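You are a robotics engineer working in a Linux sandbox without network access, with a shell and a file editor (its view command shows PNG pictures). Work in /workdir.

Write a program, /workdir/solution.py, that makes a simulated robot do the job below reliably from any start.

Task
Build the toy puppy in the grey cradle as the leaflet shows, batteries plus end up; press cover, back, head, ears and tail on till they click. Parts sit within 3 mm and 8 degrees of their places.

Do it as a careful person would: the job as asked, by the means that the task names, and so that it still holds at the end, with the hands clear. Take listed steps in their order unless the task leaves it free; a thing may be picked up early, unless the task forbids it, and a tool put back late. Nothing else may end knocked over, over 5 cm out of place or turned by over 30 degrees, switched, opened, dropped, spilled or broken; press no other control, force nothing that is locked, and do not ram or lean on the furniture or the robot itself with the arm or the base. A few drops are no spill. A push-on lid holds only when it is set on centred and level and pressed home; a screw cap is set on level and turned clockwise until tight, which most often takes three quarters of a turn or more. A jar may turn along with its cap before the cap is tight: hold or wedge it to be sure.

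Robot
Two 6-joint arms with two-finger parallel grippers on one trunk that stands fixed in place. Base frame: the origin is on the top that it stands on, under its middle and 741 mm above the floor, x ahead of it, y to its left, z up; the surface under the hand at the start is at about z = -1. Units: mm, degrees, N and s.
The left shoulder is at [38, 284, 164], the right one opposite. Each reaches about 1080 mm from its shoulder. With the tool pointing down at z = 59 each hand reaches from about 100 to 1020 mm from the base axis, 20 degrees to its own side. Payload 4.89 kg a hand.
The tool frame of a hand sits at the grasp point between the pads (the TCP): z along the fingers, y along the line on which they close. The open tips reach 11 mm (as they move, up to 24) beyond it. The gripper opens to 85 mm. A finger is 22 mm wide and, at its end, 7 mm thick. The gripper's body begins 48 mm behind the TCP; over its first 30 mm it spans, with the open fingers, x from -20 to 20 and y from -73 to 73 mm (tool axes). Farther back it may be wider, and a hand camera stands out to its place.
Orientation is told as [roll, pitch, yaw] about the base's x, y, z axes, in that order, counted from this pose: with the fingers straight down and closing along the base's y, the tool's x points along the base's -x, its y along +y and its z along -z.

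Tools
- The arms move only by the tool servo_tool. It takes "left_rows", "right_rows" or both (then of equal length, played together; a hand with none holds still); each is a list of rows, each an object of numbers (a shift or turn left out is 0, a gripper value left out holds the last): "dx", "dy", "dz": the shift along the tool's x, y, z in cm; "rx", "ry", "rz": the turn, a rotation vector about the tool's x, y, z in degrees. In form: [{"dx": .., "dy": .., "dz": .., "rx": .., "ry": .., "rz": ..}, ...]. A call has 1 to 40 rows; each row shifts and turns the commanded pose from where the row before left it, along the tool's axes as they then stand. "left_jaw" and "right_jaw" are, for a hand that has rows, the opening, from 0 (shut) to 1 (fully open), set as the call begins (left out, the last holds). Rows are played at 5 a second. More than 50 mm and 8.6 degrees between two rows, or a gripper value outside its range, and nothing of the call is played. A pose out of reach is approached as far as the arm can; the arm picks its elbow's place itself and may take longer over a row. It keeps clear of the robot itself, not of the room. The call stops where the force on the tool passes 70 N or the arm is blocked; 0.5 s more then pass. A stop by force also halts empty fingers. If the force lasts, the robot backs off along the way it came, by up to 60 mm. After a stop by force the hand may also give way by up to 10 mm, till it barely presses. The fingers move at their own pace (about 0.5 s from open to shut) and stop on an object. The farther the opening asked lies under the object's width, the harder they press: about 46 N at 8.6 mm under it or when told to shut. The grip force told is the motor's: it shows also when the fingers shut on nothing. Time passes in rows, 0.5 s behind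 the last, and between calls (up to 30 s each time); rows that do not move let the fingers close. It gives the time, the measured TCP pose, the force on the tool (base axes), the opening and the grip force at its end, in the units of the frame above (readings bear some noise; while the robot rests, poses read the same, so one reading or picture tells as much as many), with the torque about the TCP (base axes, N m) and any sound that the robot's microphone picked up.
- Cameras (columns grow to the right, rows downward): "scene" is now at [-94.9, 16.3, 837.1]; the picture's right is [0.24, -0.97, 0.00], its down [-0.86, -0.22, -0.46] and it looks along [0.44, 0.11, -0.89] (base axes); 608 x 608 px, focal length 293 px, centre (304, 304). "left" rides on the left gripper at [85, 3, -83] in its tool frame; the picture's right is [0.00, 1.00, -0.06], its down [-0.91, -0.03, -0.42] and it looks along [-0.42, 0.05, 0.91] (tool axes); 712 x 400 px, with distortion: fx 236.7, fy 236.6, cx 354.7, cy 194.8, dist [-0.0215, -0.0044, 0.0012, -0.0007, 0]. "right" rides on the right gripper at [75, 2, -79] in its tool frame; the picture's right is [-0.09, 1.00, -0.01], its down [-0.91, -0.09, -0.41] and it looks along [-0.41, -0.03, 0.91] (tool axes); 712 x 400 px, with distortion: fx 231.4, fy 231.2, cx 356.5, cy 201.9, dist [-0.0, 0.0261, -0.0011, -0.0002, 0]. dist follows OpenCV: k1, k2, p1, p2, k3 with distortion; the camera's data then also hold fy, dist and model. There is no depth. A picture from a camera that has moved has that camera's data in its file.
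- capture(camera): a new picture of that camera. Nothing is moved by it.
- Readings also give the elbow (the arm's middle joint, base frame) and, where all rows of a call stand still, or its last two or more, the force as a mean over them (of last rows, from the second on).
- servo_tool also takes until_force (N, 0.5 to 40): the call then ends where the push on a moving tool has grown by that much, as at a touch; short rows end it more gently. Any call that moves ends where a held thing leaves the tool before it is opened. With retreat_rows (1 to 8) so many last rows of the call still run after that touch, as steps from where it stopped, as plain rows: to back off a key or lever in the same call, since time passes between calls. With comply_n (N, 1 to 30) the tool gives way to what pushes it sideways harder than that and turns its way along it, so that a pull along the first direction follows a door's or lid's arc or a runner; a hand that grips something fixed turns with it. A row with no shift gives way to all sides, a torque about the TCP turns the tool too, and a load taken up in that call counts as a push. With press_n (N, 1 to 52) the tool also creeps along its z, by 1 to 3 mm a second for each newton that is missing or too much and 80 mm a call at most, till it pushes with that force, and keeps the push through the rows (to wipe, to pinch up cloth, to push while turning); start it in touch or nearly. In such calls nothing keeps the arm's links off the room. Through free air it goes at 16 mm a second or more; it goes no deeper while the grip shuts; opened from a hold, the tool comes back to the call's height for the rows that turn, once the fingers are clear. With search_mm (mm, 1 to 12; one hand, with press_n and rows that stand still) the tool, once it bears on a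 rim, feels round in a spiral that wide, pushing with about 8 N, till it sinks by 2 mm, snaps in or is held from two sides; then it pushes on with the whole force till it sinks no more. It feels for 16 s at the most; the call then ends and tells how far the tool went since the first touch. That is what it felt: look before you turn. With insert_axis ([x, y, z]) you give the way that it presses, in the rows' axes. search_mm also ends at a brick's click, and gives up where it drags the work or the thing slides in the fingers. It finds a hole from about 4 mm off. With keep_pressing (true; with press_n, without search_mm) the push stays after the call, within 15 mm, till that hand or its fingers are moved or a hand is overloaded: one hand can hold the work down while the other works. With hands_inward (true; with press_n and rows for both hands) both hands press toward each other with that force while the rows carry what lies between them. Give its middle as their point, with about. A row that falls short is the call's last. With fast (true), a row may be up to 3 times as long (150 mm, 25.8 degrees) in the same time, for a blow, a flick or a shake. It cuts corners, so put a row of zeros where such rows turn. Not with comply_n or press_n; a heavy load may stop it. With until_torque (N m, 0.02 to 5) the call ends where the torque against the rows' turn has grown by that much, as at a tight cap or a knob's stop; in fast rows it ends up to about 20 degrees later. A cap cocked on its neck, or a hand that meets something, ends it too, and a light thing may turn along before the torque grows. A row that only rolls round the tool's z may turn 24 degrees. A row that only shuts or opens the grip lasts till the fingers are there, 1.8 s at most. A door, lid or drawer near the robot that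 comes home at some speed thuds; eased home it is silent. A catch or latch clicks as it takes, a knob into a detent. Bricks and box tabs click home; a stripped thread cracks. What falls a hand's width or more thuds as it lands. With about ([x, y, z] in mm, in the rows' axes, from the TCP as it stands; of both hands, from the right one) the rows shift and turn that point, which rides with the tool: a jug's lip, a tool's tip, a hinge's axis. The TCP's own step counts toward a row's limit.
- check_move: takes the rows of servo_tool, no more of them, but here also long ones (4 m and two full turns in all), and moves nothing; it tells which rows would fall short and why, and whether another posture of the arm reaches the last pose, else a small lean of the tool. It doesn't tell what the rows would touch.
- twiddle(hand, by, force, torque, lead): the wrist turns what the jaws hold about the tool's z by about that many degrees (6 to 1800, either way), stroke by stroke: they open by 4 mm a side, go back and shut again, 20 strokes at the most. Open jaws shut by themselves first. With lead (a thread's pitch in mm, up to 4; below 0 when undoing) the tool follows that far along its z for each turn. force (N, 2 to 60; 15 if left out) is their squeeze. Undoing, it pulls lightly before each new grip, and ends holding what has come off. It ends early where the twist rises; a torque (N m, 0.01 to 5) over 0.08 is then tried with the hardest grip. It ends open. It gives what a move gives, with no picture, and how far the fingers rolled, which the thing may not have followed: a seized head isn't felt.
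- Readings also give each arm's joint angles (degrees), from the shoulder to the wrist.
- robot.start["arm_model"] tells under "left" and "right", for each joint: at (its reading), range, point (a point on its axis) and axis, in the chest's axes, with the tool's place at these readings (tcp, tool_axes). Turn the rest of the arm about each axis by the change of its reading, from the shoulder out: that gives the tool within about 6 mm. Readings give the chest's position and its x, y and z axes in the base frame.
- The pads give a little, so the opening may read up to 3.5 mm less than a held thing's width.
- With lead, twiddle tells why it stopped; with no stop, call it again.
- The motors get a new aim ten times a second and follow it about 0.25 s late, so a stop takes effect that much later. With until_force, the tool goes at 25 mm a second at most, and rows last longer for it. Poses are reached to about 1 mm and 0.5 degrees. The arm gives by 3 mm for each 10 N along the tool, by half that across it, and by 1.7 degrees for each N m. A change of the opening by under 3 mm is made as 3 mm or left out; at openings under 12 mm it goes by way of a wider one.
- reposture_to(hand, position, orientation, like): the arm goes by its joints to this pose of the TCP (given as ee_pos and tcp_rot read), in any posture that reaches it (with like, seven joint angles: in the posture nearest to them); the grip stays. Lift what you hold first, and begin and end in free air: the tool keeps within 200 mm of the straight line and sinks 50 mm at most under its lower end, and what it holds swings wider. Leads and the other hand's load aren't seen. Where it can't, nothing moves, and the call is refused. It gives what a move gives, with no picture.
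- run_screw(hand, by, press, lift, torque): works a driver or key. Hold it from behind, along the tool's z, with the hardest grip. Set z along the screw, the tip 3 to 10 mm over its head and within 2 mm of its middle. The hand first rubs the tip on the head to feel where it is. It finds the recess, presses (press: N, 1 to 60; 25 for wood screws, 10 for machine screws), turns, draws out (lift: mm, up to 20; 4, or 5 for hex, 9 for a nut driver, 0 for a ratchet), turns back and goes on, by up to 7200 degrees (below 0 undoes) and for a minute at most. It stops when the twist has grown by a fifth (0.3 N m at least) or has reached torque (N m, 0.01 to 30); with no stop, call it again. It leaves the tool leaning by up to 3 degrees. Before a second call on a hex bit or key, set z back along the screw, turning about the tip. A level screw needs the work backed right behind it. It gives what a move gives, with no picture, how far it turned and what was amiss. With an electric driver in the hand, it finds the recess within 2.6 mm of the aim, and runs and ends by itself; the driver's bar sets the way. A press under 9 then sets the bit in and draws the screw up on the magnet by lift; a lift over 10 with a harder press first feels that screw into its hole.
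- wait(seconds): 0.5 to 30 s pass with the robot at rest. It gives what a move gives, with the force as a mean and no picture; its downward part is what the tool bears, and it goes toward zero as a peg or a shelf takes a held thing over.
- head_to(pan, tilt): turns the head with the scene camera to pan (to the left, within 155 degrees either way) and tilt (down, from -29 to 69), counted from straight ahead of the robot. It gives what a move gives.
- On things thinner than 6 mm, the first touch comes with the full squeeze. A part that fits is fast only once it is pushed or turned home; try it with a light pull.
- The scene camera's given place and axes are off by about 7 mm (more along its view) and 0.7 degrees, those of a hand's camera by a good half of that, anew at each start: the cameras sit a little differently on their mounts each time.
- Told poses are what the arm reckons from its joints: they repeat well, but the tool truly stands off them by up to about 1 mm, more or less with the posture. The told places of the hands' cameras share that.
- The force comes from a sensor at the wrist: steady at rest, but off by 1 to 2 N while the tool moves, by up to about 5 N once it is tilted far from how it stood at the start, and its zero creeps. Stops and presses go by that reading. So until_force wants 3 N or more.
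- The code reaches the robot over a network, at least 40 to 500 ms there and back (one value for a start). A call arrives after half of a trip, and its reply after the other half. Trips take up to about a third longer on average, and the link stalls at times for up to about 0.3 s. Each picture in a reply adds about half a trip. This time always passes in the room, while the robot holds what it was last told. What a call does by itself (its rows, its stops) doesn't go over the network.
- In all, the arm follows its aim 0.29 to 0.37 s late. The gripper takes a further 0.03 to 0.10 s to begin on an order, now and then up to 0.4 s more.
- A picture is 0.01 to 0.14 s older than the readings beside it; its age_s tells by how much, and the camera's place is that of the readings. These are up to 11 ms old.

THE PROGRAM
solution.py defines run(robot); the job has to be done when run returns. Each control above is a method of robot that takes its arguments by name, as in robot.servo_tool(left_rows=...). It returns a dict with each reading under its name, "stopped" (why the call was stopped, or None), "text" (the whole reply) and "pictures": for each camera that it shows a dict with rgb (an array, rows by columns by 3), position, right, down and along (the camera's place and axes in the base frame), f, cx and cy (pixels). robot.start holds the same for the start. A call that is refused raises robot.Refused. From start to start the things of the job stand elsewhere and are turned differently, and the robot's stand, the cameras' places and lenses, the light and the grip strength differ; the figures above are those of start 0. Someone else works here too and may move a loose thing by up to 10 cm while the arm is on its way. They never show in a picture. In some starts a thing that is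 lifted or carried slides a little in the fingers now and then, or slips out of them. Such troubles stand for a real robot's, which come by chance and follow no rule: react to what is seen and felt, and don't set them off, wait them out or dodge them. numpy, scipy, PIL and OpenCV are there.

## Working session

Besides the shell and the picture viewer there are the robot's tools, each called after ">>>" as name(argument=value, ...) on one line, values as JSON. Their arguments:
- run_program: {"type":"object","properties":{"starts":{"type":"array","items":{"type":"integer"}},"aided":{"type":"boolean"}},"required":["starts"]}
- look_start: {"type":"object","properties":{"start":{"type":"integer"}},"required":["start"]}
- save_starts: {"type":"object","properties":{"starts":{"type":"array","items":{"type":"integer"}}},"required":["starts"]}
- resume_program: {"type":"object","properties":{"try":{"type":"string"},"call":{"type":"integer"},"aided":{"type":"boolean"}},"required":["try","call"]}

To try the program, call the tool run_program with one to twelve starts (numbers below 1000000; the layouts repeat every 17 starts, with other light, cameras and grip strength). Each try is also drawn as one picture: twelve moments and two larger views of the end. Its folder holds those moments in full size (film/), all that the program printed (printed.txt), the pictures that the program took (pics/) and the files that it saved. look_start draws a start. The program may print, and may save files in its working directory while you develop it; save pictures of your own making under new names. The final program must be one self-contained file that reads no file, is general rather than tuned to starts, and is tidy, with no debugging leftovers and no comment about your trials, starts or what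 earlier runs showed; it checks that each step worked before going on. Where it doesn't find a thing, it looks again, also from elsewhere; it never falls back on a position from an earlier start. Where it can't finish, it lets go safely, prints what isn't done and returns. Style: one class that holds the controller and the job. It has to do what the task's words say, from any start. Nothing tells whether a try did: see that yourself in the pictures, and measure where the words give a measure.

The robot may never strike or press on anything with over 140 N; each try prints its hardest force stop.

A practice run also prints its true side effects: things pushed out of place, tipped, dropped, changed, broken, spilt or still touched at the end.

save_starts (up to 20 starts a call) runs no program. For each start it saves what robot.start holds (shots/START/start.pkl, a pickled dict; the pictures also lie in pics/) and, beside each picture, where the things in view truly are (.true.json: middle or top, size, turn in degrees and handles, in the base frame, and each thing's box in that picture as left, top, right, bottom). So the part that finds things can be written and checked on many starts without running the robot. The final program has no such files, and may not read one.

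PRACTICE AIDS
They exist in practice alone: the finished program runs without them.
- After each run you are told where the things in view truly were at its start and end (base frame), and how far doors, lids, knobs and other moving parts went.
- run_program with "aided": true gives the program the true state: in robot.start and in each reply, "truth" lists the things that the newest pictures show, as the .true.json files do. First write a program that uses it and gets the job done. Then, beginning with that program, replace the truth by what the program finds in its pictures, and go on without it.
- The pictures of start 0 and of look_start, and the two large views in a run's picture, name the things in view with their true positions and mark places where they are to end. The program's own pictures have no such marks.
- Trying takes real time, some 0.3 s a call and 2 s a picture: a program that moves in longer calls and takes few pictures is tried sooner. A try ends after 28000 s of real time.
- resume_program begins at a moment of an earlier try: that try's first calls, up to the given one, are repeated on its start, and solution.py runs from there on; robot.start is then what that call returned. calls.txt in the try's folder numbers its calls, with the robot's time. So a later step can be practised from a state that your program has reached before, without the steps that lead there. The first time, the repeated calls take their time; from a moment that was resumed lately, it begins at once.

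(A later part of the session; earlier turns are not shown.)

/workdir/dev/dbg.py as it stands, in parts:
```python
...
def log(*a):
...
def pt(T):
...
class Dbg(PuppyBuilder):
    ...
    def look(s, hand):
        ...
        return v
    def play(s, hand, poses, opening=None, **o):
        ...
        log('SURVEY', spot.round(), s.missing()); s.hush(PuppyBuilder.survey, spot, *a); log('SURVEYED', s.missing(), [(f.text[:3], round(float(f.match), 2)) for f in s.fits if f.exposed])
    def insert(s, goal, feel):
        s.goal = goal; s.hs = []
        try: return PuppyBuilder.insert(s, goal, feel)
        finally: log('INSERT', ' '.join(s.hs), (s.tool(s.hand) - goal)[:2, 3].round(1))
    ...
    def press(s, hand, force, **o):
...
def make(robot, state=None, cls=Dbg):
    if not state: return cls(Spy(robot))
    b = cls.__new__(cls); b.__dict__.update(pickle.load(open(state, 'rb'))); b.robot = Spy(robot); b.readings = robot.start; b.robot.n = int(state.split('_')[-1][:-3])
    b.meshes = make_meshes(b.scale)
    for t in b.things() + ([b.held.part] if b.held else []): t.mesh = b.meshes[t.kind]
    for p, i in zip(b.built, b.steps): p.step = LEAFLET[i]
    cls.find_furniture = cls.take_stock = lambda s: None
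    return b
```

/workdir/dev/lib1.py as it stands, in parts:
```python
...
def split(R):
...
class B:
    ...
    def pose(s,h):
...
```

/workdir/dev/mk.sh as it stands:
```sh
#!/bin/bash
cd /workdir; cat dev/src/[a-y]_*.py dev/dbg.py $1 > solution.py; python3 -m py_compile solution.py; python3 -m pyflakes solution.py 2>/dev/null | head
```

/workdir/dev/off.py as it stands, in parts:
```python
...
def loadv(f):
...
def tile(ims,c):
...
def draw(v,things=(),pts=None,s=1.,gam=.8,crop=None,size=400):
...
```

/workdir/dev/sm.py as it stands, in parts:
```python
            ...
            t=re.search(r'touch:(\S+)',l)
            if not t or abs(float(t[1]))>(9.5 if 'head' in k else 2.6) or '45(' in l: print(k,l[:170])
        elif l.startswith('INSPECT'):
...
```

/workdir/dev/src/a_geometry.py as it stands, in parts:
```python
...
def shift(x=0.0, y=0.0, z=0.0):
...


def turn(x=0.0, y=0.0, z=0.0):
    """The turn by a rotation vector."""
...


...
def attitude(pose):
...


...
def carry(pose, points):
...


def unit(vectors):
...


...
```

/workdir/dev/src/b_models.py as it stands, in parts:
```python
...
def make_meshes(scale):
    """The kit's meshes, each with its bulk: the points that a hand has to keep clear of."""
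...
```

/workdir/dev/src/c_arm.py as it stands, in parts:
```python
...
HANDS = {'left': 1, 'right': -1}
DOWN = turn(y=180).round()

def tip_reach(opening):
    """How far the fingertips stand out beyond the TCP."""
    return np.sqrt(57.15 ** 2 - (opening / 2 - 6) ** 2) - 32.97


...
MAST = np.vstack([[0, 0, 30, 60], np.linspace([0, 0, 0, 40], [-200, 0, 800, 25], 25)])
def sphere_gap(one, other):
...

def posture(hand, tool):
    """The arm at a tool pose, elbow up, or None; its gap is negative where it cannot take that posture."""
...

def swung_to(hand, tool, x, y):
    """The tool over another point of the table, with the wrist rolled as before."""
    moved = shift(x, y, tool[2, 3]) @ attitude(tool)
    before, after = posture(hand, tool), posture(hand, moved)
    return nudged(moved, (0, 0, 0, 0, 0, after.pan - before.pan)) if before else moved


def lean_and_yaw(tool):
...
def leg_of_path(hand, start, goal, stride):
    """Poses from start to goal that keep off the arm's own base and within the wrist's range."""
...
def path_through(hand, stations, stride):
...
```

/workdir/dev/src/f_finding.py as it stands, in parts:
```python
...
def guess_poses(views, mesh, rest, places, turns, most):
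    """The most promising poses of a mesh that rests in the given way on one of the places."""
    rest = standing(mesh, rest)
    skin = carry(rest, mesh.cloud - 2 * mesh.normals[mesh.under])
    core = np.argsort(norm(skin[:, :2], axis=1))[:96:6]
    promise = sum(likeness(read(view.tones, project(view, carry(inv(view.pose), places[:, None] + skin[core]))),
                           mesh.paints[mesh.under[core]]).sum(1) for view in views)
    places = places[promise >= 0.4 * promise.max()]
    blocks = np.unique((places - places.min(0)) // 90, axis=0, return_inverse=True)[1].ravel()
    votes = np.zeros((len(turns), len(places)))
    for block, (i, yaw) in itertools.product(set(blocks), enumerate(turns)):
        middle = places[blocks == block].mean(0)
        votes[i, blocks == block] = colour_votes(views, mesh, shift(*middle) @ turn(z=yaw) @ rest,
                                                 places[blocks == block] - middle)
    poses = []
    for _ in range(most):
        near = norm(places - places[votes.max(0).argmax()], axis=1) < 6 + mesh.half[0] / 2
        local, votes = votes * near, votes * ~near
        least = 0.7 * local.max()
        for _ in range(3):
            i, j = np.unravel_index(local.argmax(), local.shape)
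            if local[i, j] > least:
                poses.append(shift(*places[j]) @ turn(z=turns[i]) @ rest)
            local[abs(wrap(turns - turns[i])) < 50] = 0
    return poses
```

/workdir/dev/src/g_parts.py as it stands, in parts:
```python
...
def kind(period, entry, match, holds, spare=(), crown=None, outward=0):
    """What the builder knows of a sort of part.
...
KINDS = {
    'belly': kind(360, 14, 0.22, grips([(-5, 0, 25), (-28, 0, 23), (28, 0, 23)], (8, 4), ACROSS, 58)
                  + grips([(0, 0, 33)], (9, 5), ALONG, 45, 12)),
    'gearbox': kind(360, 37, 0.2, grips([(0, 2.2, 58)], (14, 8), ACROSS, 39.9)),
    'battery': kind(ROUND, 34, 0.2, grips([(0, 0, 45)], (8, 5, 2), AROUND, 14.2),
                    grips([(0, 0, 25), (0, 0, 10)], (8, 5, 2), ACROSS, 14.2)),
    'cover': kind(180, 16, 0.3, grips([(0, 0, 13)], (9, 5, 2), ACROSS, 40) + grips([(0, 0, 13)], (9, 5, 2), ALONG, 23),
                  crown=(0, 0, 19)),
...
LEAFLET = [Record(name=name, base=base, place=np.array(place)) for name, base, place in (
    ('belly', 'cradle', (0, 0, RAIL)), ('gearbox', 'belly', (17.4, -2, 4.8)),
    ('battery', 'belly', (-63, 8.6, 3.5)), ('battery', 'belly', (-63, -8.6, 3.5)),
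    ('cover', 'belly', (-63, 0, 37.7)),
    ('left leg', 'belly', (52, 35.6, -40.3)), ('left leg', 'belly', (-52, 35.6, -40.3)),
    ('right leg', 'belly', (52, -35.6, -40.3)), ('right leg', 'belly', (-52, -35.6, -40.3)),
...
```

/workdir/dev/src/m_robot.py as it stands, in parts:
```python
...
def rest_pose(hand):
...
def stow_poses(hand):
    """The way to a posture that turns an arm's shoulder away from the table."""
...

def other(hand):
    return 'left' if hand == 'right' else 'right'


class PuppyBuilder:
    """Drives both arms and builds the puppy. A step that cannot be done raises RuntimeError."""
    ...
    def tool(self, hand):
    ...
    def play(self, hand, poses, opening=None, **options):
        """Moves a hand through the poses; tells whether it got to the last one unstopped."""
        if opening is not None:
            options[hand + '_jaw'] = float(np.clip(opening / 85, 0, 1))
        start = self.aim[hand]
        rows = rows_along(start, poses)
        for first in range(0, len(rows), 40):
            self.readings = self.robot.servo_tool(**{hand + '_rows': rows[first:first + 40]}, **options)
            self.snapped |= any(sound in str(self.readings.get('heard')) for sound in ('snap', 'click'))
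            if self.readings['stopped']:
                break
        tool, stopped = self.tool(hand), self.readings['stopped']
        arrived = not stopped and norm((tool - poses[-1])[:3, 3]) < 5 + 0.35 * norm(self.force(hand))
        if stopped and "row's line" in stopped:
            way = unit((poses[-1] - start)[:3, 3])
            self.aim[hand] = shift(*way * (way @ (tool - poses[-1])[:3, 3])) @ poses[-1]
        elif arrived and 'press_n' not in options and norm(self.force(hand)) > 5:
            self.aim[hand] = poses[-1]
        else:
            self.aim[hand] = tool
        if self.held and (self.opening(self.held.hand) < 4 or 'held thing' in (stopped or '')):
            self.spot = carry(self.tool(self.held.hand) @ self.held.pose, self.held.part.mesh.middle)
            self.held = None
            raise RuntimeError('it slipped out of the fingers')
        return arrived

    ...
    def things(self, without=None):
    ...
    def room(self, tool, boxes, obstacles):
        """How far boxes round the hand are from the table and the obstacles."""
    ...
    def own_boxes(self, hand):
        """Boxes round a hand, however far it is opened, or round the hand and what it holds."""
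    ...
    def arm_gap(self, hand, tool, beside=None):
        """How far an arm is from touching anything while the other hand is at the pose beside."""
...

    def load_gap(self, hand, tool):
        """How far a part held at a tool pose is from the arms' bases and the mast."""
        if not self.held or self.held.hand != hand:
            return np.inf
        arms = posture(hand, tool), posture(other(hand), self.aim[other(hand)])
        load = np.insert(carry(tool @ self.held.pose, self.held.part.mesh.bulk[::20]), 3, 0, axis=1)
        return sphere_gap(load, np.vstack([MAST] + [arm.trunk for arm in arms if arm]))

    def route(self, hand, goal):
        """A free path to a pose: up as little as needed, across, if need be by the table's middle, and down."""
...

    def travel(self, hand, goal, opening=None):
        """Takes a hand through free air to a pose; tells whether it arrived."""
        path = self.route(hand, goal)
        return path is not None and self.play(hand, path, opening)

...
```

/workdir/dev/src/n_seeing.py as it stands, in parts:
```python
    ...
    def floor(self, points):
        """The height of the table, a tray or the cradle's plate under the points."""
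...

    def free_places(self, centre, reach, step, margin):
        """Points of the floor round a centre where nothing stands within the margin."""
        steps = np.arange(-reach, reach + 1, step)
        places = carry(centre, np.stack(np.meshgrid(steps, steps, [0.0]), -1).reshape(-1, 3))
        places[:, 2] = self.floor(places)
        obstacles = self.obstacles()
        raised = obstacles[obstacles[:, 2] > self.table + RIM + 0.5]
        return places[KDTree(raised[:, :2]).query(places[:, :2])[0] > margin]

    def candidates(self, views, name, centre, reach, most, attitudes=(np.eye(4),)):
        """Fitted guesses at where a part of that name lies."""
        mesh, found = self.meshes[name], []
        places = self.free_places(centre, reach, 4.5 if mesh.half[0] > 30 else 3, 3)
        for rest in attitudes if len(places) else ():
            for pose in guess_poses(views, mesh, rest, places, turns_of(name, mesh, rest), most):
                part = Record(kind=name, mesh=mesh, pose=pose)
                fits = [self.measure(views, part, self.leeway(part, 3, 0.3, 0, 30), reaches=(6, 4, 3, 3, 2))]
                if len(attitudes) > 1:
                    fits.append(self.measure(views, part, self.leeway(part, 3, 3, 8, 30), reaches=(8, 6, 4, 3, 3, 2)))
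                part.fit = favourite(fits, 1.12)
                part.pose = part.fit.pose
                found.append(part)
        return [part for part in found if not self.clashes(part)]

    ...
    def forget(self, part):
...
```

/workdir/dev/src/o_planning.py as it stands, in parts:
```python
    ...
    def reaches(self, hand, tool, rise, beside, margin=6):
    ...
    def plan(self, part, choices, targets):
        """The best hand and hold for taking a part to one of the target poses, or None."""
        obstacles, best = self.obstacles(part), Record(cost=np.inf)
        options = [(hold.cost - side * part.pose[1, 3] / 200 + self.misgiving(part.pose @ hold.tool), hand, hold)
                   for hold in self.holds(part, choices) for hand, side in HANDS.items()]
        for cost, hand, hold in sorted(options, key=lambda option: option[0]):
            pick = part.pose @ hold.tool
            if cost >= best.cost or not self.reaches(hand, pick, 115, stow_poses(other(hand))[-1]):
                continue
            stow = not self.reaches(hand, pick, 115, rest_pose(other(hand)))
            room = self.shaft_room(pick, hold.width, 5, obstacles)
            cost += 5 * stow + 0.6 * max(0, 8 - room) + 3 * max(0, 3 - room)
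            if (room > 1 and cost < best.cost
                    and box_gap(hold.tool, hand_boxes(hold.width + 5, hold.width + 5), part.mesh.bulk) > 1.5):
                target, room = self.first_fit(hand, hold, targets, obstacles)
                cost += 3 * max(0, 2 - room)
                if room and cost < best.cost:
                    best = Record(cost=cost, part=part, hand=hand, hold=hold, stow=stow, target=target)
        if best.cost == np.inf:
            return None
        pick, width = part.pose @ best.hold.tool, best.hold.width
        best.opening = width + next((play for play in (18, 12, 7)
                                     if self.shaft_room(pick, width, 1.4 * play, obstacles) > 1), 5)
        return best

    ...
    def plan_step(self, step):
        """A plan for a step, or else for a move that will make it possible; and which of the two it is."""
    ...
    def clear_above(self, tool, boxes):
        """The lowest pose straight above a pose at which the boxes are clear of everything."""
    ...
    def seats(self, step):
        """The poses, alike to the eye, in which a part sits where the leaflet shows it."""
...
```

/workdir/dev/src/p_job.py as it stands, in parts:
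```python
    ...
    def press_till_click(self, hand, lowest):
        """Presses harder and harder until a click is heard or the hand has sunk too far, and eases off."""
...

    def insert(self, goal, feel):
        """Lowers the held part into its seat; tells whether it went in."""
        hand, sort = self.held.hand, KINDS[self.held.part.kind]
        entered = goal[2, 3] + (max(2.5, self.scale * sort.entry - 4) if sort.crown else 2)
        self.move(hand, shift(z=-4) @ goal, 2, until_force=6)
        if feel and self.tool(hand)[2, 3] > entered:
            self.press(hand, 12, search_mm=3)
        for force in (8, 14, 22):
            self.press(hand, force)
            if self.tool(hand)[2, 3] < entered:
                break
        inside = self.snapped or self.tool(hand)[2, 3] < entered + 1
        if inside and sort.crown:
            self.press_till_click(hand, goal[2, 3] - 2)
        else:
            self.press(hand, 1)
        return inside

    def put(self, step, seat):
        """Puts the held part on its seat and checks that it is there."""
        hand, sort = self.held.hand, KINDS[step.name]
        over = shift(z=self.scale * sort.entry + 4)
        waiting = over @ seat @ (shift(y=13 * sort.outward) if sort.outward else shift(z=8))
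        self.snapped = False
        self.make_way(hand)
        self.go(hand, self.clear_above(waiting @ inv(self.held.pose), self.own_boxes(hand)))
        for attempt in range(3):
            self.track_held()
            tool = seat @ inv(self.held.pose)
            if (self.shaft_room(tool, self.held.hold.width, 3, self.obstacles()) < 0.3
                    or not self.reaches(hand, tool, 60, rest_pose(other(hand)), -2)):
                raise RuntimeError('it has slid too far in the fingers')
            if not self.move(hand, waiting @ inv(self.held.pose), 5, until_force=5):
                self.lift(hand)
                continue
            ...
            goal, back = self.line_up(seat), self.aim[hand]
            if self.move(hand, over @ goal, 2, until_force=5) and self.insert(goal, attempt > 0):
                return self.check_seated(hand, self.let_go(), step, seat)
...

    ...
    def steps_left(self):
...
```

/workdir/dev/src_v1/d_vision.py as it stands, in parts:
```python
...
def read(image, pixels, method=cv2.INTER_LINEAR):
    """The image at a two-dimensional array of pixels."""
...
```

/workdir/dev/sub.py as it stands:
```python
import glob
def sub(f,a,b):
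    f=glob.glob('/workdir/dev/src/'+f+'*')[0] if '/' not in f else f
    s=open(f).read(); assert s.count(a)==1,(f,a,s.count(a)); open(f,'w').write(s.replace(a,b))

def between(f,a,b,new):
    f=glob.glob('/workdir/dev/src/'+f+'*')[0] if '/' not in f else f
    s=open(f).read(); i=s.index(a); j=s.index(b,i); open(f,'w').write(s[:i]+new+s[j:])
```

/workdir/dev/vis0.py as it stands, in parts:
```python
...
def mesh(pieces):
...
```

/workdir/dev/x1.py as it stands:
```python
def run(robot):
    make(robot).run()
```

```bash
cd /workdir && cat > /tmp/q.py <<'E'
import re,glob,numpy as np
np.set_printoptions(precision=2,suppress=True)
R=[]
for f in glob.glob('runs/01[67]_*/log.txt'):
    last={}
    for l in open(f):
        m=re.match(r'\s+#\d+ t(\d+) ([lr]) (\d+) \[(.*?)\] lean.*err \[(.*?)\] F \[(.*?)\]',l)
        if not m: continue
        p,e,F=[np.array(m[i].split(),float) for i in (4,5,6)]; ok='NOT' not in l and np.linalg.norm(F[:2])<2.5 and abs(e).max()<3
        c=dict(p=p,e=e,n=int(m[3]),ok=ok,press='press_n' in l,uf='until' in l)
        if m[2] in last and ok and last[m[2]]['ok']: q=last[m[2]]; R.append((c,q,np.linalg.norm(p-q['p']-q['e'])))
        last[m[2]]=c
def st(name,f):
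    S=[r for r in R if f(*r)]
    if len(S)<8: return
    e=np.array([r[0]['e'] for r in S]); q=np.array([r[1]['e'] for r in S])
    print('%-14s'%name,len(S),'mean',e.mean(0),'std',e.std(0),'slope',(e*q).sum(0)/(q*q).sum(0))
for a,b in (0,.3),(.3,3),(3,10),(10,20),(20,50),(50,150),(150,2000): st('len %g-%g'%(a,b),lambda c,q,d:a<=d<b and not c['press'])
for a,b in (1,2),(2,4),(4,8),(8,20),(20,99): st('rows %g-%g'%(a,b),lambda c,q,d:a<=c['n']<b and not c['press'] and d<60)
st('press',lambda c,q,d:c['press'])
st('still1',lambda c,q,d:not c['press'] and d<.3 and c['n']==1); st('still4',lambda c,q,d:not c['press'] and d<.3 and c['n']==4)
E
python3 /tmp/q.py
```

```text
len 0-0.3      342 mean [-0.    0.02 -0.06] std [0.14 0.16 0.37] slope [-0.05 -0.07 -0.18]
len 0.3-3      9 mean [ 0.01 -0.09 -0.1 ] std [0.26 0.2  0.38] slope [ 0.09 -0.42  0.07]
len 3-10       250 mean [ 0.05 -0.01  0.03] std [0.37 0.35 0.39] slope [-0.1  -0.27 -0.17]
len 10-20      235 mean [-0.06 -0.02 -0.15] std [0.34 0.26 0.37] slope [-0.1  -0.09 -0.22]
len 20-50      220 mean [ 0.04 -0.02  0.02] std [0.39 0.39 0.36] slope [-0.2  -0.27 -0.25]
len 50-150     327 mean [-0.02 -0.04  0.07] std [0.45 0.45 0.49] slope [-0.14 -0.2  -0.21]
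len 150-2000   532 mean [-0.06  0.    0.03] std [0.94 0.52 0.89] slope [-0.12 -0.32 -0.15]
rows 1-2       350 mean [ 0.01  0.03 -0.12] std [0.26 0.26 0.38] slope [-0.04 -0.15 -0.18]
rows 2-4       271 mean [-0.04 -0.01 -0.13] std [0.34 0.26 0.37] slope [-0.17 -0.2  -0.21]
rows 4-8       341 mean [-0.   -0.04  0.12] std [0.31 0.3  0.35] slope [-0.09 -0.14 -0.21]
rows 8-20      163 mean [ 0.07  0.03 -0.01] std [0.41 0.4  0.42] slope [-0.12 -0.27 -0.24]
rows 20-99     11 mean [ 0.02 -0.14  0.05] std [0.41 0.4  0.29] slope [-0.9  -0.17 -0.35]
press          117 mean [-0.03 -0.03 -0.01] std [0.32 0.22 0.41] slope [-0.2  -0.16 -0.04]
still1         226 mean [-0.01  0.03 -0.2 ] std [0.16 0.16 0.36] slope [-0.03 -0.05 -0.22]
still4         116 mean [0.01 0.   0.21] std [0.1  0.16 0.19] slope [-0.07 -0.1  -0.09]
```

```bash
cd /workdir && cat > /tmp/e.py <<'E'
import sys; sys.path.insert(0,'/workdir/dev')
from sub import *
sub('m_',"way = unit((poses[-1] - start)[:3, 3])","way = unit((poses[-1] - [start, *poses][-2])[:3, 3])")
between('p_',"    def insert(self","    def put(self",'''    def touch_down(self, hand, goal):
        """Brings a hand over a pose and lowers it till it touches; gives the height that is left."""
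        raised = shift(z=2) @ self.aim[hand]
        over = shift(z=(raised - goal)[2, 3]) @ goal
        self.play(hand, [raised, over, over] + leg_of_path(hand, over, shift(z=-4) @ goal, 2), until_force=5)
        return (self.tool(hand) - goal)[2, 3]

    def feel_for_seat(self, hand, goal, rim):
        """Tries spots farther and farther round the goal until the held part sinks past the seat's rim."""
        tried = []
        for i in range(14):
            spot = shift(*carry(turn(z=137.5 * i), (0.55 * np.sqrt(i), 0, 0))) @ goal
            height = self.touch_down(hand, spot)
            if height < rim:
                return
            tried.append((height + 0.03 * i, spot))
        self.touch_down(hand, min(tried, key=lambda trial: trial[0])[1])

    def insert(self, goal):
        """Lowers the held part into its seat and presses it home; tells whether it went in."""
        hand, sort = self.held.hand, KINDS[self.held.part.kind]
        rim = self.scale * sort.entry - 2.5
        entered = max(2.5, rim - 1.5) if sort.crown else 2
        self.feel_for_seat(hand, goal, rim)
        for force in (8, 14, 22):
            self.press(hand, force)
            height = (self.tool(hand) - goal)[2, 3]
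            if height < entered or (height > rim and not sort.crown):
                break
        inside = self.snapped or height < entered + 1
        if inside and sort.crown:
            self.press_till_click(hand, goal[2, 3] - 2)
        else:
            self.press(hand, 1)
        return inside

''')
sub('p_',"self.insert(goal, attempt > 0)","self.insert(goal)")
sub('p_',"for attempt in range(3):","for _ in range(3):")
sub('/workdir/dev/dbg.py',"def insert(s, goal, feel):","def touch_down(s, hand, goal):\n        h = PuppyBuilder.touch_down(s, hand, goal); s.hs.append('touch:%.1f' % h); s.hand = hand; return h\n    def insert(s, goal):")
sub('/workdir/dev/dbg.py',"insert(s, goal, feel)","insert(s, goal)")
sub('/workdir/dev/dbg.py',"    b.meshes = make_meshes(b.scale)\n","    b.meshes = make_meshes(b.scale); b.__dict__.setdefault('cast', dict.fromkeys(HANDS, 0))\n")
E
python3 /tmp/e.py
cat > dev/x2.py <<'E'
class X(Dbg):
    def go(s, hand, goal, opening=None):
        if not s.held: return Dbg.go(s,hand,goal,opening)
        path=s.route(hand,goal)
        for i in range(0,len(path),3):
            s.play(hand,path[i:i+3]); v=s.look(hand); t=[t for t in v.truth if 'belly' in t['name']]
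            log('NOTE',i,pt(s.tool(hand)),s.force(hand),'gap %.0f'%s.load_gap(hand,s.tool(hand)),[(q['tilt']) for q in t],s.readings[hand+'_joint angles'][0])
        raise LookupError('done')
    def clear_hands(s): pass
def run(robot):
    make(robot,'/workdir/runs/017_start16/state_42.pk',X).run()
E
bash dev/mk.sh dev/x2.py
```

```text
(no output)
```

>>> resume_program(try="017_start16", call=42, aided=true)

```text
start 16: the program ran to its end; ended at 156 s after 48 calls; force stops 0; side effects: pp belly is still touched; picture: runs/019_start16/film.png
truly, at the start (base frame, mm): belly shell middle [226.0, 416.0, 24.0], turned -79.0 degrees; tested gearbox middle [313.0, 373.0, 44.0], turned 12.0 degrees; green battery middle [322.0, -103.0, 29.0], turned 66.0 degrees; green battery middle [352.0, -120.0, 29.0], turned -57.0 degrees; left leg middle [174.0, -86.0, 43.0], turned 45.0 degrees; left leg middle [259.0, -83.0, 43.0], turned 84.0 degrees; right leg middle [162.0, -185.0, 43.0], turned 175.0 degrees; right leg middle [225.0, -177.0, 43.0], turned -129.0 degrees; red collar middle [345.0, -271.0, 7.0], turned 76.0 degrees; battery cover middle [355.0, -192.0, 13.0], turned -136.0 degrees; back shell middle [371.0, 480.0, 47.0], turned 106.0 degrees; puppy head middle [287.0, 507.0, 30.0], turned 115.0 degrees; puppy tail middle [271.0, -232.0, 27.0], turned 58.0 degrees; body tray middle [304.0, 443.0, 4.0], turned -71.0 degrees
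truly, at the end (base frame, mm): belly shell middle [299.0, 124.0, 117.0], turned -82.0 degrees; tested gearbox middle [313.0, 373.0, 44.0], turned 12.0 degrees; green battery middle [322.0, -103.0, 29.0], turned 66.0 degrees; green battery middle [352.0, -120.0, 29.0], turned -57.0 degrees; left leg middle [174.0, -86.0, 43.0], turned 45.0 degrees; left leg middle [259.0, -83.0, 43.0], turned 84.0 degrees; right leg middle [162.0, -185.0, 43.0], turned 175.0 degrees; right leg middle [225.0, -177.0, 43.0], turned -129.0 degrees; red collar middle [345.0, -271.0, 7.0], turned 76.0 degrees; battery cover middle [355.0, -192.0, 13.0], turned -136.0 degrees; back shell middle [371.0, 481.0, 47.0], turned 106.0 degrees; puppy head middle [287.0, 507.0, 30.0], turned 115.0 degrees; brown ear middle [157.0, -263.0, 18.0], turned -12.0 degrees; brown ear middle [207.0, -223.0, 18.0], turned -80.0 degrees; puppy tail middle [271.0, -232.0, 27.0], turned 58.0 degrees; puppy leaflet middle [593.0, 49.0, 127.0], turned -81.0 degrees
Stopped: done
Not done: belly not fitted, gearbox not fitted, battery not fitted, battery not fitted, cover not fitted, left leg not fitted, left leg not fitted, right leg not fitted, right leg not fitted, back not fitted, tail not fitted, collar not fitted, head not fitted, ear not fitted, ear not fitted
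```

```bash
cd /workdir && grep "NOTE\|TRACK\|LINE\|PLAN\|slack" runs/019_start16/log.txt | tr -s ' ' | cut -c1-170
```

```text
PLAN #42 t103 cpu2 belly [227. 415.5 2.9] [ 0. 0. 101.4] left cost 12.6 [-0. -7.3 50.3] lean [12. -0.] yaw 90.0 w 47.9 open 65.9
NOTE 0 [233.8 416.9 245.4] lean [-2.4 12. ] yaw -168.7 [-0.3 0. -1.8] gap 8 [32] -38.5
NOTE 3 [242.1 404.1 244.9] lean [-2.4 11.9] yaw 175.7 [-0.5 0.2 -1.8] gap 6 [32] -33.8
NOTE 6 [252.4 383.1 245.9] lean [-2.2 11.8] yaw 152.2 [-0.2 0.4 -1.9] gap 6 [34] -26.8
NOTE 9 [260.3 361.6 244.8] lean [-2.2 11.7] yaw 128.7 [-0.2 0. -2.2] gap 10 [38] -20.6
NOTE 12 [267.5 341. 245.1] lean [-2.1 12.1] yaw 105.2 [-0.2 0.9 -2. ] gap 23 [42] -14.8
NOTE 15 [273. 318.6 245.8] lean [-1.7 11.8] yaw 81.6 [-1. 0.4 -1.3] gap 43 [47] -9.0
NOTE 18 [277.3 299.5 245.4] lean [-1.7 12.4] yaw 58.2 [-0.6 0.3 -1.7] gap 58 [51] -4.5
NOTE 21 [281.3 278.7 245.9] lean [-2. 12.] yaw 34.4 [-0.1 0.2 -1.9] gap 81 [54] -0.3
NOTE 24 [283.7 259.3 244.5] lean [-1.4 11.8] yaw 11.4 [-0.5 -0.2 -1.6] gap 111 [56] 4.3
NOTE 27 [285.4 240.8 245.8] lean [-1.4 12.1] yaw -12.0 [ 0.1 0.6 -1.4] gap 141 [56] 7.8
NOTE 30 [288.9 222.3 245.4] lean [-1.4 12.1] yaw -35.7 [-0.6 -0.2 -2.1] gap 142 [54] 11.2
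NOTE 33 [289.7 204.8 245. ] lean [-1.3 12.2] yaw -59.4 [-0.3 0.4 -1.9] gap 131 [51] 14.3
NOTE 36 [292.1 187.5 245.9] lean [-1.2 12. ] yaw -82.9 [-0.6 0. -1.5] gap 133 [47] 17.2
NOTE 39 [292.8 172.1 244.9] lean [-1.2 12.1] yaw -106.1 [-0.2 0.1 -1.8] gap 143 [42] 19.5
NOTE 42 [290.6 160.1 245.2] lean [-0.9 12.1] yaw -129.5 [-0.3 -0.1 -1.9] gap 146 [38] 21.7
NOTE 45 [294.3 140.4 245.6] lean [-0.7 12.4] yaw -153.4 [-0.2 0.4 -1.8] gap 172 [34] 24.3
NOTE 48 [299. 122.5 246.1] lean [-0.9 11.8] yaw -176.7 [-0.8 0.1 -1.8] gap 207 [32] 26.5
NOTE 51 [298.1 122.7 179.7] lean [-1. 12.3] yaw -176.7 [-0.9 0.1 -1.6] gap 206 [32] 26.4
NOTE 54 [298.6 122.4 147.2] lean [-0.4 12.4] yaw -177.1 [-0.3 -0.2 -1.7] gap 212 [32] 26.7
```

```bash
cd /workdir && cat dev/t6.py; nproc
```

```text
exec(open('dev/gt.py').read())
for d in sys.argv[1:]:
    st,vs=load(d); gt=pickle.load(open(d+'/gt.pk','rb')); t0=time.time(); b=builder(st); out=d[9:]+' '
    b.loose=[Record(kind=k,pose=P,mesh=st.meshes[k]) for k,P,*_ in gt]; b.cradle.mesh=st.meshes['cradle']
    for step in LEAFLET:
      for i in range(4):
        try: pl,direct=b.plan_step(step)
        except RuntimeError: out+=step.name+':NONE '; pl=Record(part=[p for p in b.loose if p.kind==step.name][0],target=b.seats(step)[0]); break
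        if pl.cost>3 or not direct: out+='%s%s:%s%d/w%.0f/%.0f%s '%('' if direct else 'ASIDE ',pl.part.kind[:3],pl.hand[0],round(np.degrees(np.arcsin(pl.hold.tool[2,0]))),pl.hold.width,pl.cost,'S'*pl.stow)
        h=pl.hand; b.aim={h:rest_pose(h),other(h):stow_poses(other(h))[-1] if pl.stow else rest_pose(other(h))}; T=pl.part.pose@pl.hold.tool
        b.readings={h+'_grip_width':pl.hold.width}
        if b.route(h,b.clear_above(T,b.own_boxes(h))) is None: out+='NOROUTE1-'+pl.part.kind+' '
        b.forget(pl.part); b.held=Record(hand=h,part=pl.part,pose=inv(pl.hold.tool)); b.aim[h]=b.clear_above(T,b.own_boxes(h))
        if pl.stow:
            G=b.clear_above(shift(340, 170 * HANDS[h], 60) @ DOWN, b.own_boxes(h))
            if b.route(h,G) is None: out+='NOROUTE2-'+pl.part.kind+' '
            b.aim={h:G,other(h):rest_pose(other(h))}
        R=b.route(h,b.clear_above(shift(z=30)@pl.target@pl.hold.tool,b.own_boxes(h)))
        if R is None: out+='NOROUTE3-'+pl.part.kind+' '
        b.held=None; b.loose.append(pl.part)
        if direct: break
        pl.part.pose=pl.target; out+=str(pl.target[:2,3].round())
      p=pl.part; b.forget(p); p.pose=pl.target; b.built.append(p)
    print(out,round(time.time()-t0),flush=True)
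2
```

```bash
cd /workdir && cat > /tmp/e.py <<'E'
import sys; sys.path.insert(0,'/workdir/dev')
from sub import *
sub('c_','''def swung_to(''','''def load_gap(hand, tool, mesh, pose, beside):
    """How far a part held at a pose in the tool's frame is from both shoulders and the mast."""
    arms = posture(hand, tool), posture(other(hand), beside)
    load = np.insert(carry(tool @ pose, mesh.bulk[::20]), 3, 20, axis=1)
    return sphere_gap(load, np.vstack([MAST] + [arm.trunk for arm in arms if arm]))


def swung_to(''')
sub('m_','''def other(hand):
    return 'left' if hand == 'right' else 'right'


''','')
sub('c_','''def tip_reach(''','''def other(hand):
    return 'left' if hand == 'right' else 'right'


def tip_reach(''')
between('m_',"    def load_gap(self","    def travel(self",'''    def passable(self, hand, path):
        """Whether the arm can follow a path, and what it holds comes no nearer the robot than it has to."""
        if self.held and self.held.hand == hand:
            gaps = [load_gap(hand, tool, self.held.part.mesh, self.held.pose, self.aim[other(hand)])
                    for tool in [self.aim[hand], *path]]
            if min(gaps) < min(0, gaps[0] - 2, gaps[-1] - 2):
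                return False
        return all(self.arm_gap(hand, tool) > 0 for tool in path[2:])

    def route(self, hand, goal):
        """A free path to a pose: up as little as needed, across, if need be by the table's middle, and down."""
        start, boxes, obstacles = self.aim[hand], self.own_boxes(hand), self.obstacles()[::2]
        low, high = sorted((start[2, 3], goal[2, 3]))
        for drift, level, lean, detour in itertools.product((0, 25, 50, 80) if self.held else (0,),
                                                            np.arange(low, high + 260, 20), (1, 0), (False, True)):
            over = [shift(*pose[:2, 3], max(level, pose[2, 3])) @ turn(*(lean - 1) * lean_and_yaw(pose)[0])
                    @ attitude(pose) for pose in (shift(drift) @ start, goal)]
            if detour:
                over[1:1] = [swung_to(hand, pose, 370, 200 * HANDS[hand]) for pose in over]
            rise = path_through(hand, [start, over[0]], 10) if drift else []
            if (all(self.room(pose, boxes, obstacles) > 18 for pose in over + path_through(hand, over, 20))
                    and all(self.room(pose, boxes, obstacles) > 6 for pose in rise)):
                path = path_through(hand, [start, over[0], *over, over[-1], goal], 20 if drift else 40)
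                if self.passable(hand, path):
                    return path
        return None

''')
sub('o_','''            cost += 5 * stow + 0.6 * max(0, 8 - room) + 3 * max(0, 3 - room)
''','''            gap = min(load_gap(hand, shift(z=z) @ pick, part.mesh, inv(hold.tool), rest_pose(other(hand)))
                      for z in (60, 115))
            cost += 5 * stow + 0.6 * max(0, 8 - room) + 3 * max(0, 3 - room) + 0.7 * max(0, -gap)
''')
E
python3 /tmp/e.py
cat > dev/t8.py <<'E'
exec(open('/workdir/dev/off.py').read())
# planner and routes from the first saved state of runs
def loadb(f):
    b=PuppyBuilder.__new__(PuppyBuilder); b.__dict__.update(pickle.load(open(f,'rb'))); b.meshes=make_meshes(b.scale)
    for t in b.things(): t.mesh=b.meshes[t.kind]
    for p,i in zip(b.built,b.steps): p.step=LEAFLET[i]
    return b
def first(d): return min(glob.glob(d+'/state_*.pk'),key=lambda f:int(f.split('_')[-1][:-3]))
def sim(b):
    out=''
    for step in b.steps_left():
      if not any(p.kind==step.name for p in b.loose): continue
      for i in range(4):
        try: pl,direct=b.plan_step(step)
        except RuntimeError: out+=step.name+':NONE '; pl=Record(part=[p for p in b.loose if p.kind==step.name][0],target=b.seats(step)[0]); break
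        if pl.cost>4 or not direct: out+='%s%s:%s%d/w%.0f/%.0f%s '%('' if direct else 'ASIDE ',pl.part.kind[:3],pl.hand[0],round(np.degrees(np.arcsin(pl.hold.tool[2,0]))),pl.hold.width,pl.cost,'S'*pl.stow)
        h=pl.hand; b.aim={h:rest_pose(h),other(h):stow_poses(other(h))[-1] if pl.stow else rest_pose(other(h))}; T=pl.part.pose@pl.hold.tool
        b.readings={h+'_grip_width':pl.hold.width}
        if b.route(h,b.clear_above(T,b.own_boxes(h))) is None: out+='NOROUTE1-'+pl.part.kind+' '
        b.forget(pl.part); b.held=Record(hand=h,part=pl.part,pose=inv(pl.hold.tool)); b.aim[h]=b.clear_above(T,b.own_boxes(h))
        def gaps(R): return [load_gap(h,t,pl.part.mesh,b.held.pose,b.aim[other(h)]) for t in [b.aim[h]]+R]
        if pl.stow:
            G=b.clear_above(shift(340, 170 * HANDS[h], 60) @ DOWN, b.own_boxes(h))
            if b.route(h,G) is None: out+='NOROUTE2-'+pl.part.kind+' '
            b.aim={h:G,other(h):rest_pose(other(h))}
        R=b.route(h,b.clear_above(shift(z=30)@pl.target@pl.hold.tool,b.own_boxes(h)))
        if R is None: out+='NOROUTE3-'+pl.part.kind+' '
        elif min(gaps(R))<5: out+='gap-%s %.0f %.0f '%(pl.part.kind,gaps(R)[0],min(gaps(R)))
        b.held=None; b.loose.append(pl.part)
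        if direct: break
        pl.part.pose=pl.target; out+=str(pl.target[:2,3].round())
      p=pl.part; b.forget(p); p.pose=pl.target; p.step=step; b.built.append(p)
    return out
if __name__=='__main__':
  for d in sys.argv[1:]:
    t0=time.time(); print(d[9:],sim(loadb(first(d))),round(time.time()-t0),flush=True)
E
(python3 dev/t8.py runs/017_start{16,15,12,13,14} & python3 dev/t6.py runs/012_start{0,1,2,3,4,5,6,7,8,9,10}; wait) 2>&1 | tail -20
```

```text
start0 bel:l-12/w43/11  17
start16 bel:l-12/w48/24 gap-belly 7 4 ear:r-25/w14/5  32
start1 ear:r-12/w14/5  26
start15 bel:r25/w45/18 rig:l25/w30/5 ear:l0/w12/7  23
start2 bel:l38/w57/6 ASIDE lef:r0/w18/-1 [ 198. -105.]ear:r12/w13/4 ear:l0/w13/9S  21
start3 cov:r0/w39/5 ear:r38/w13/6  20
start12 bel:l-12/w42/11 ear:l0/w12/33S ear:l-25/w11/60S  38
start4 bel:r-38/w57/8 lef:r0/w30/53S rig:r0/w30/32S  20
start13 bel:l-12/w46/11 lef:l0/w31/39S ear:l0/w13/8S ear:r50/w13/7  26
start5 bel:l-12/w47/11  26
start14 bel:l-12/w46/12 ear:r0/w13/5  17
start6 bel:r25/w46/22 cov:l0/w41/4  19
start7 lef:r-25/w32/13S ear:l12/w13/4 ear:r0/w14/9S  24
start8 bel:r-38/w59/8 cov:l0/w24/3 col:l0/w35/8 ear:l12/w13/4  31
start9 lef:r0/w28/3 ear:r-25/w11/17  32
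start10 bel:l25/w62/7 ear:r-25/w13/7 ASIDE ear:r25/w22/10 [ 405. -435.] 28
```

```bash
cd /workdir && cat > /tmp/e.py <<'E'
import sys; sys.path.insert(0,'/workdir/dev')
from sub import *
sub('o_','''            if cost >= best.cost or not self.reaches(hand, pick, 115, stow_poses(other(hand))[-1]):
                continue
            stow = not self.reaches(hand, pick, 115, rest_pose(other(hand)))
''','''            besides = rest_pose(other(hand)), stow_poses(other(hand))[-1]
            if cost >= best.cost or not self.reaches(hand, pick, 115, besides[1]):
                continue
            stow = not self.reaches(hand, pick, 115, besides[0])
''')
sub('o_','''inv(hold.tool), rest_pose(other(hand)))
                      for z in (60, 115))''','''inv(hold.tool), besides[stow]) for z in (60, 115))''')
sub('g_',"'cover': kind(180, 16, 0.3,","'cover': kind(180, 16, 0.33,")
E
python3 /tmp/e.py; bash dev/mk.sh dev/x1.py
(python3 dev/t8.py runs/017_start{12,13} & python3 dev/t6.py runs/012_start{4,7}; wait) 2>&1 | tail -20
cat > /tmp/v.py <<'E'
__name__='x'
exec(open('/workdir/dev/t8.py').read())
ims=[]
for d,ns in ('runs/017_start12',(49,50)),('runs/017_start13',(56,57)):
    b=loadb(first(d))
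    fs=sorted(glob.glob(d+'/s*.pkl'))[40:]
    c=np.array([546,-25,10.]) if '12' in d else np.array([542,-207,10.])
    V=sorted([loadv(f) for f in fs],key=lambda v:-(v.pose[:3,2]@unit(c-v.pose[:3,3])))[:1]
    ims+=[draw(v,(),pts=np.vstack([b.furniture,c+np.random.randn(40,3)*2]),s=.8) for v in V]
cv2.imwrite('/tmp/a.jpg',tile(ims,2))
E
python3 /tmp/v.py
```

```text
start4 bel:r-38/w57/8 lef:r0/w30/8S rig:r0/w30/8S  19
start12 bel:r0/w54/11S ear:l0/w12/9S ear:l-25/w11/14S  36
start7 lef:r-25/w32/13S ear:l12/w13/4 ear:r0/w14/9S  28
start13 bel:r0/w60/8S lef:l0/w31/8S ear:l0/w13/8S ear:l0/w13/8S  28
```

View /tmp/a.jpg

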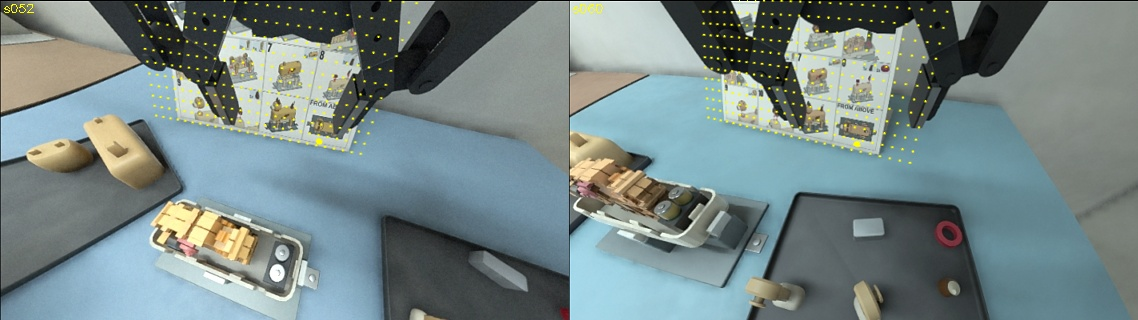

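```bash
cd /workdir && cat > /tmp/e.py <<'E'
import sys; sys.path.insert(0,'/workdir/dev')
from sub import *
sub('n_','''        places[:, 2] = self.floor(places)
        obstacles = self.obstacles()
''','''        places = places[KDTree(self.furniture[:, :2]).query(places[:, :2])[0] > 25]
        places[:, 2] = self.floor(places)
        obstacles = self.obstacles()
''')
sub('n_',"def free_places(self, centre, reach, step, margin):","def free_places(self, centre, reach, step):")
sub('n_',"where nothing stands within the margin.","where nothing stands.")
sub('n_',"[0] > margin]","[0] > 3]")
sub('n_',"4.5 if mesh.half[0] > 30 else 3, 3)","4.5 if mesh.half[0] > 30 else 3)")
sub('/workdir/dev/sm.py',"or '45(' in l:","or '45(' in l or l.count('touch')>1:")
E
python3 /tmp/e.py; grep -c free_places dev/src/*.py | grep -v ':0'; bash dev/mk.sh dev/x1.py
```

```text
dev/src/n_seeing.py:2
```

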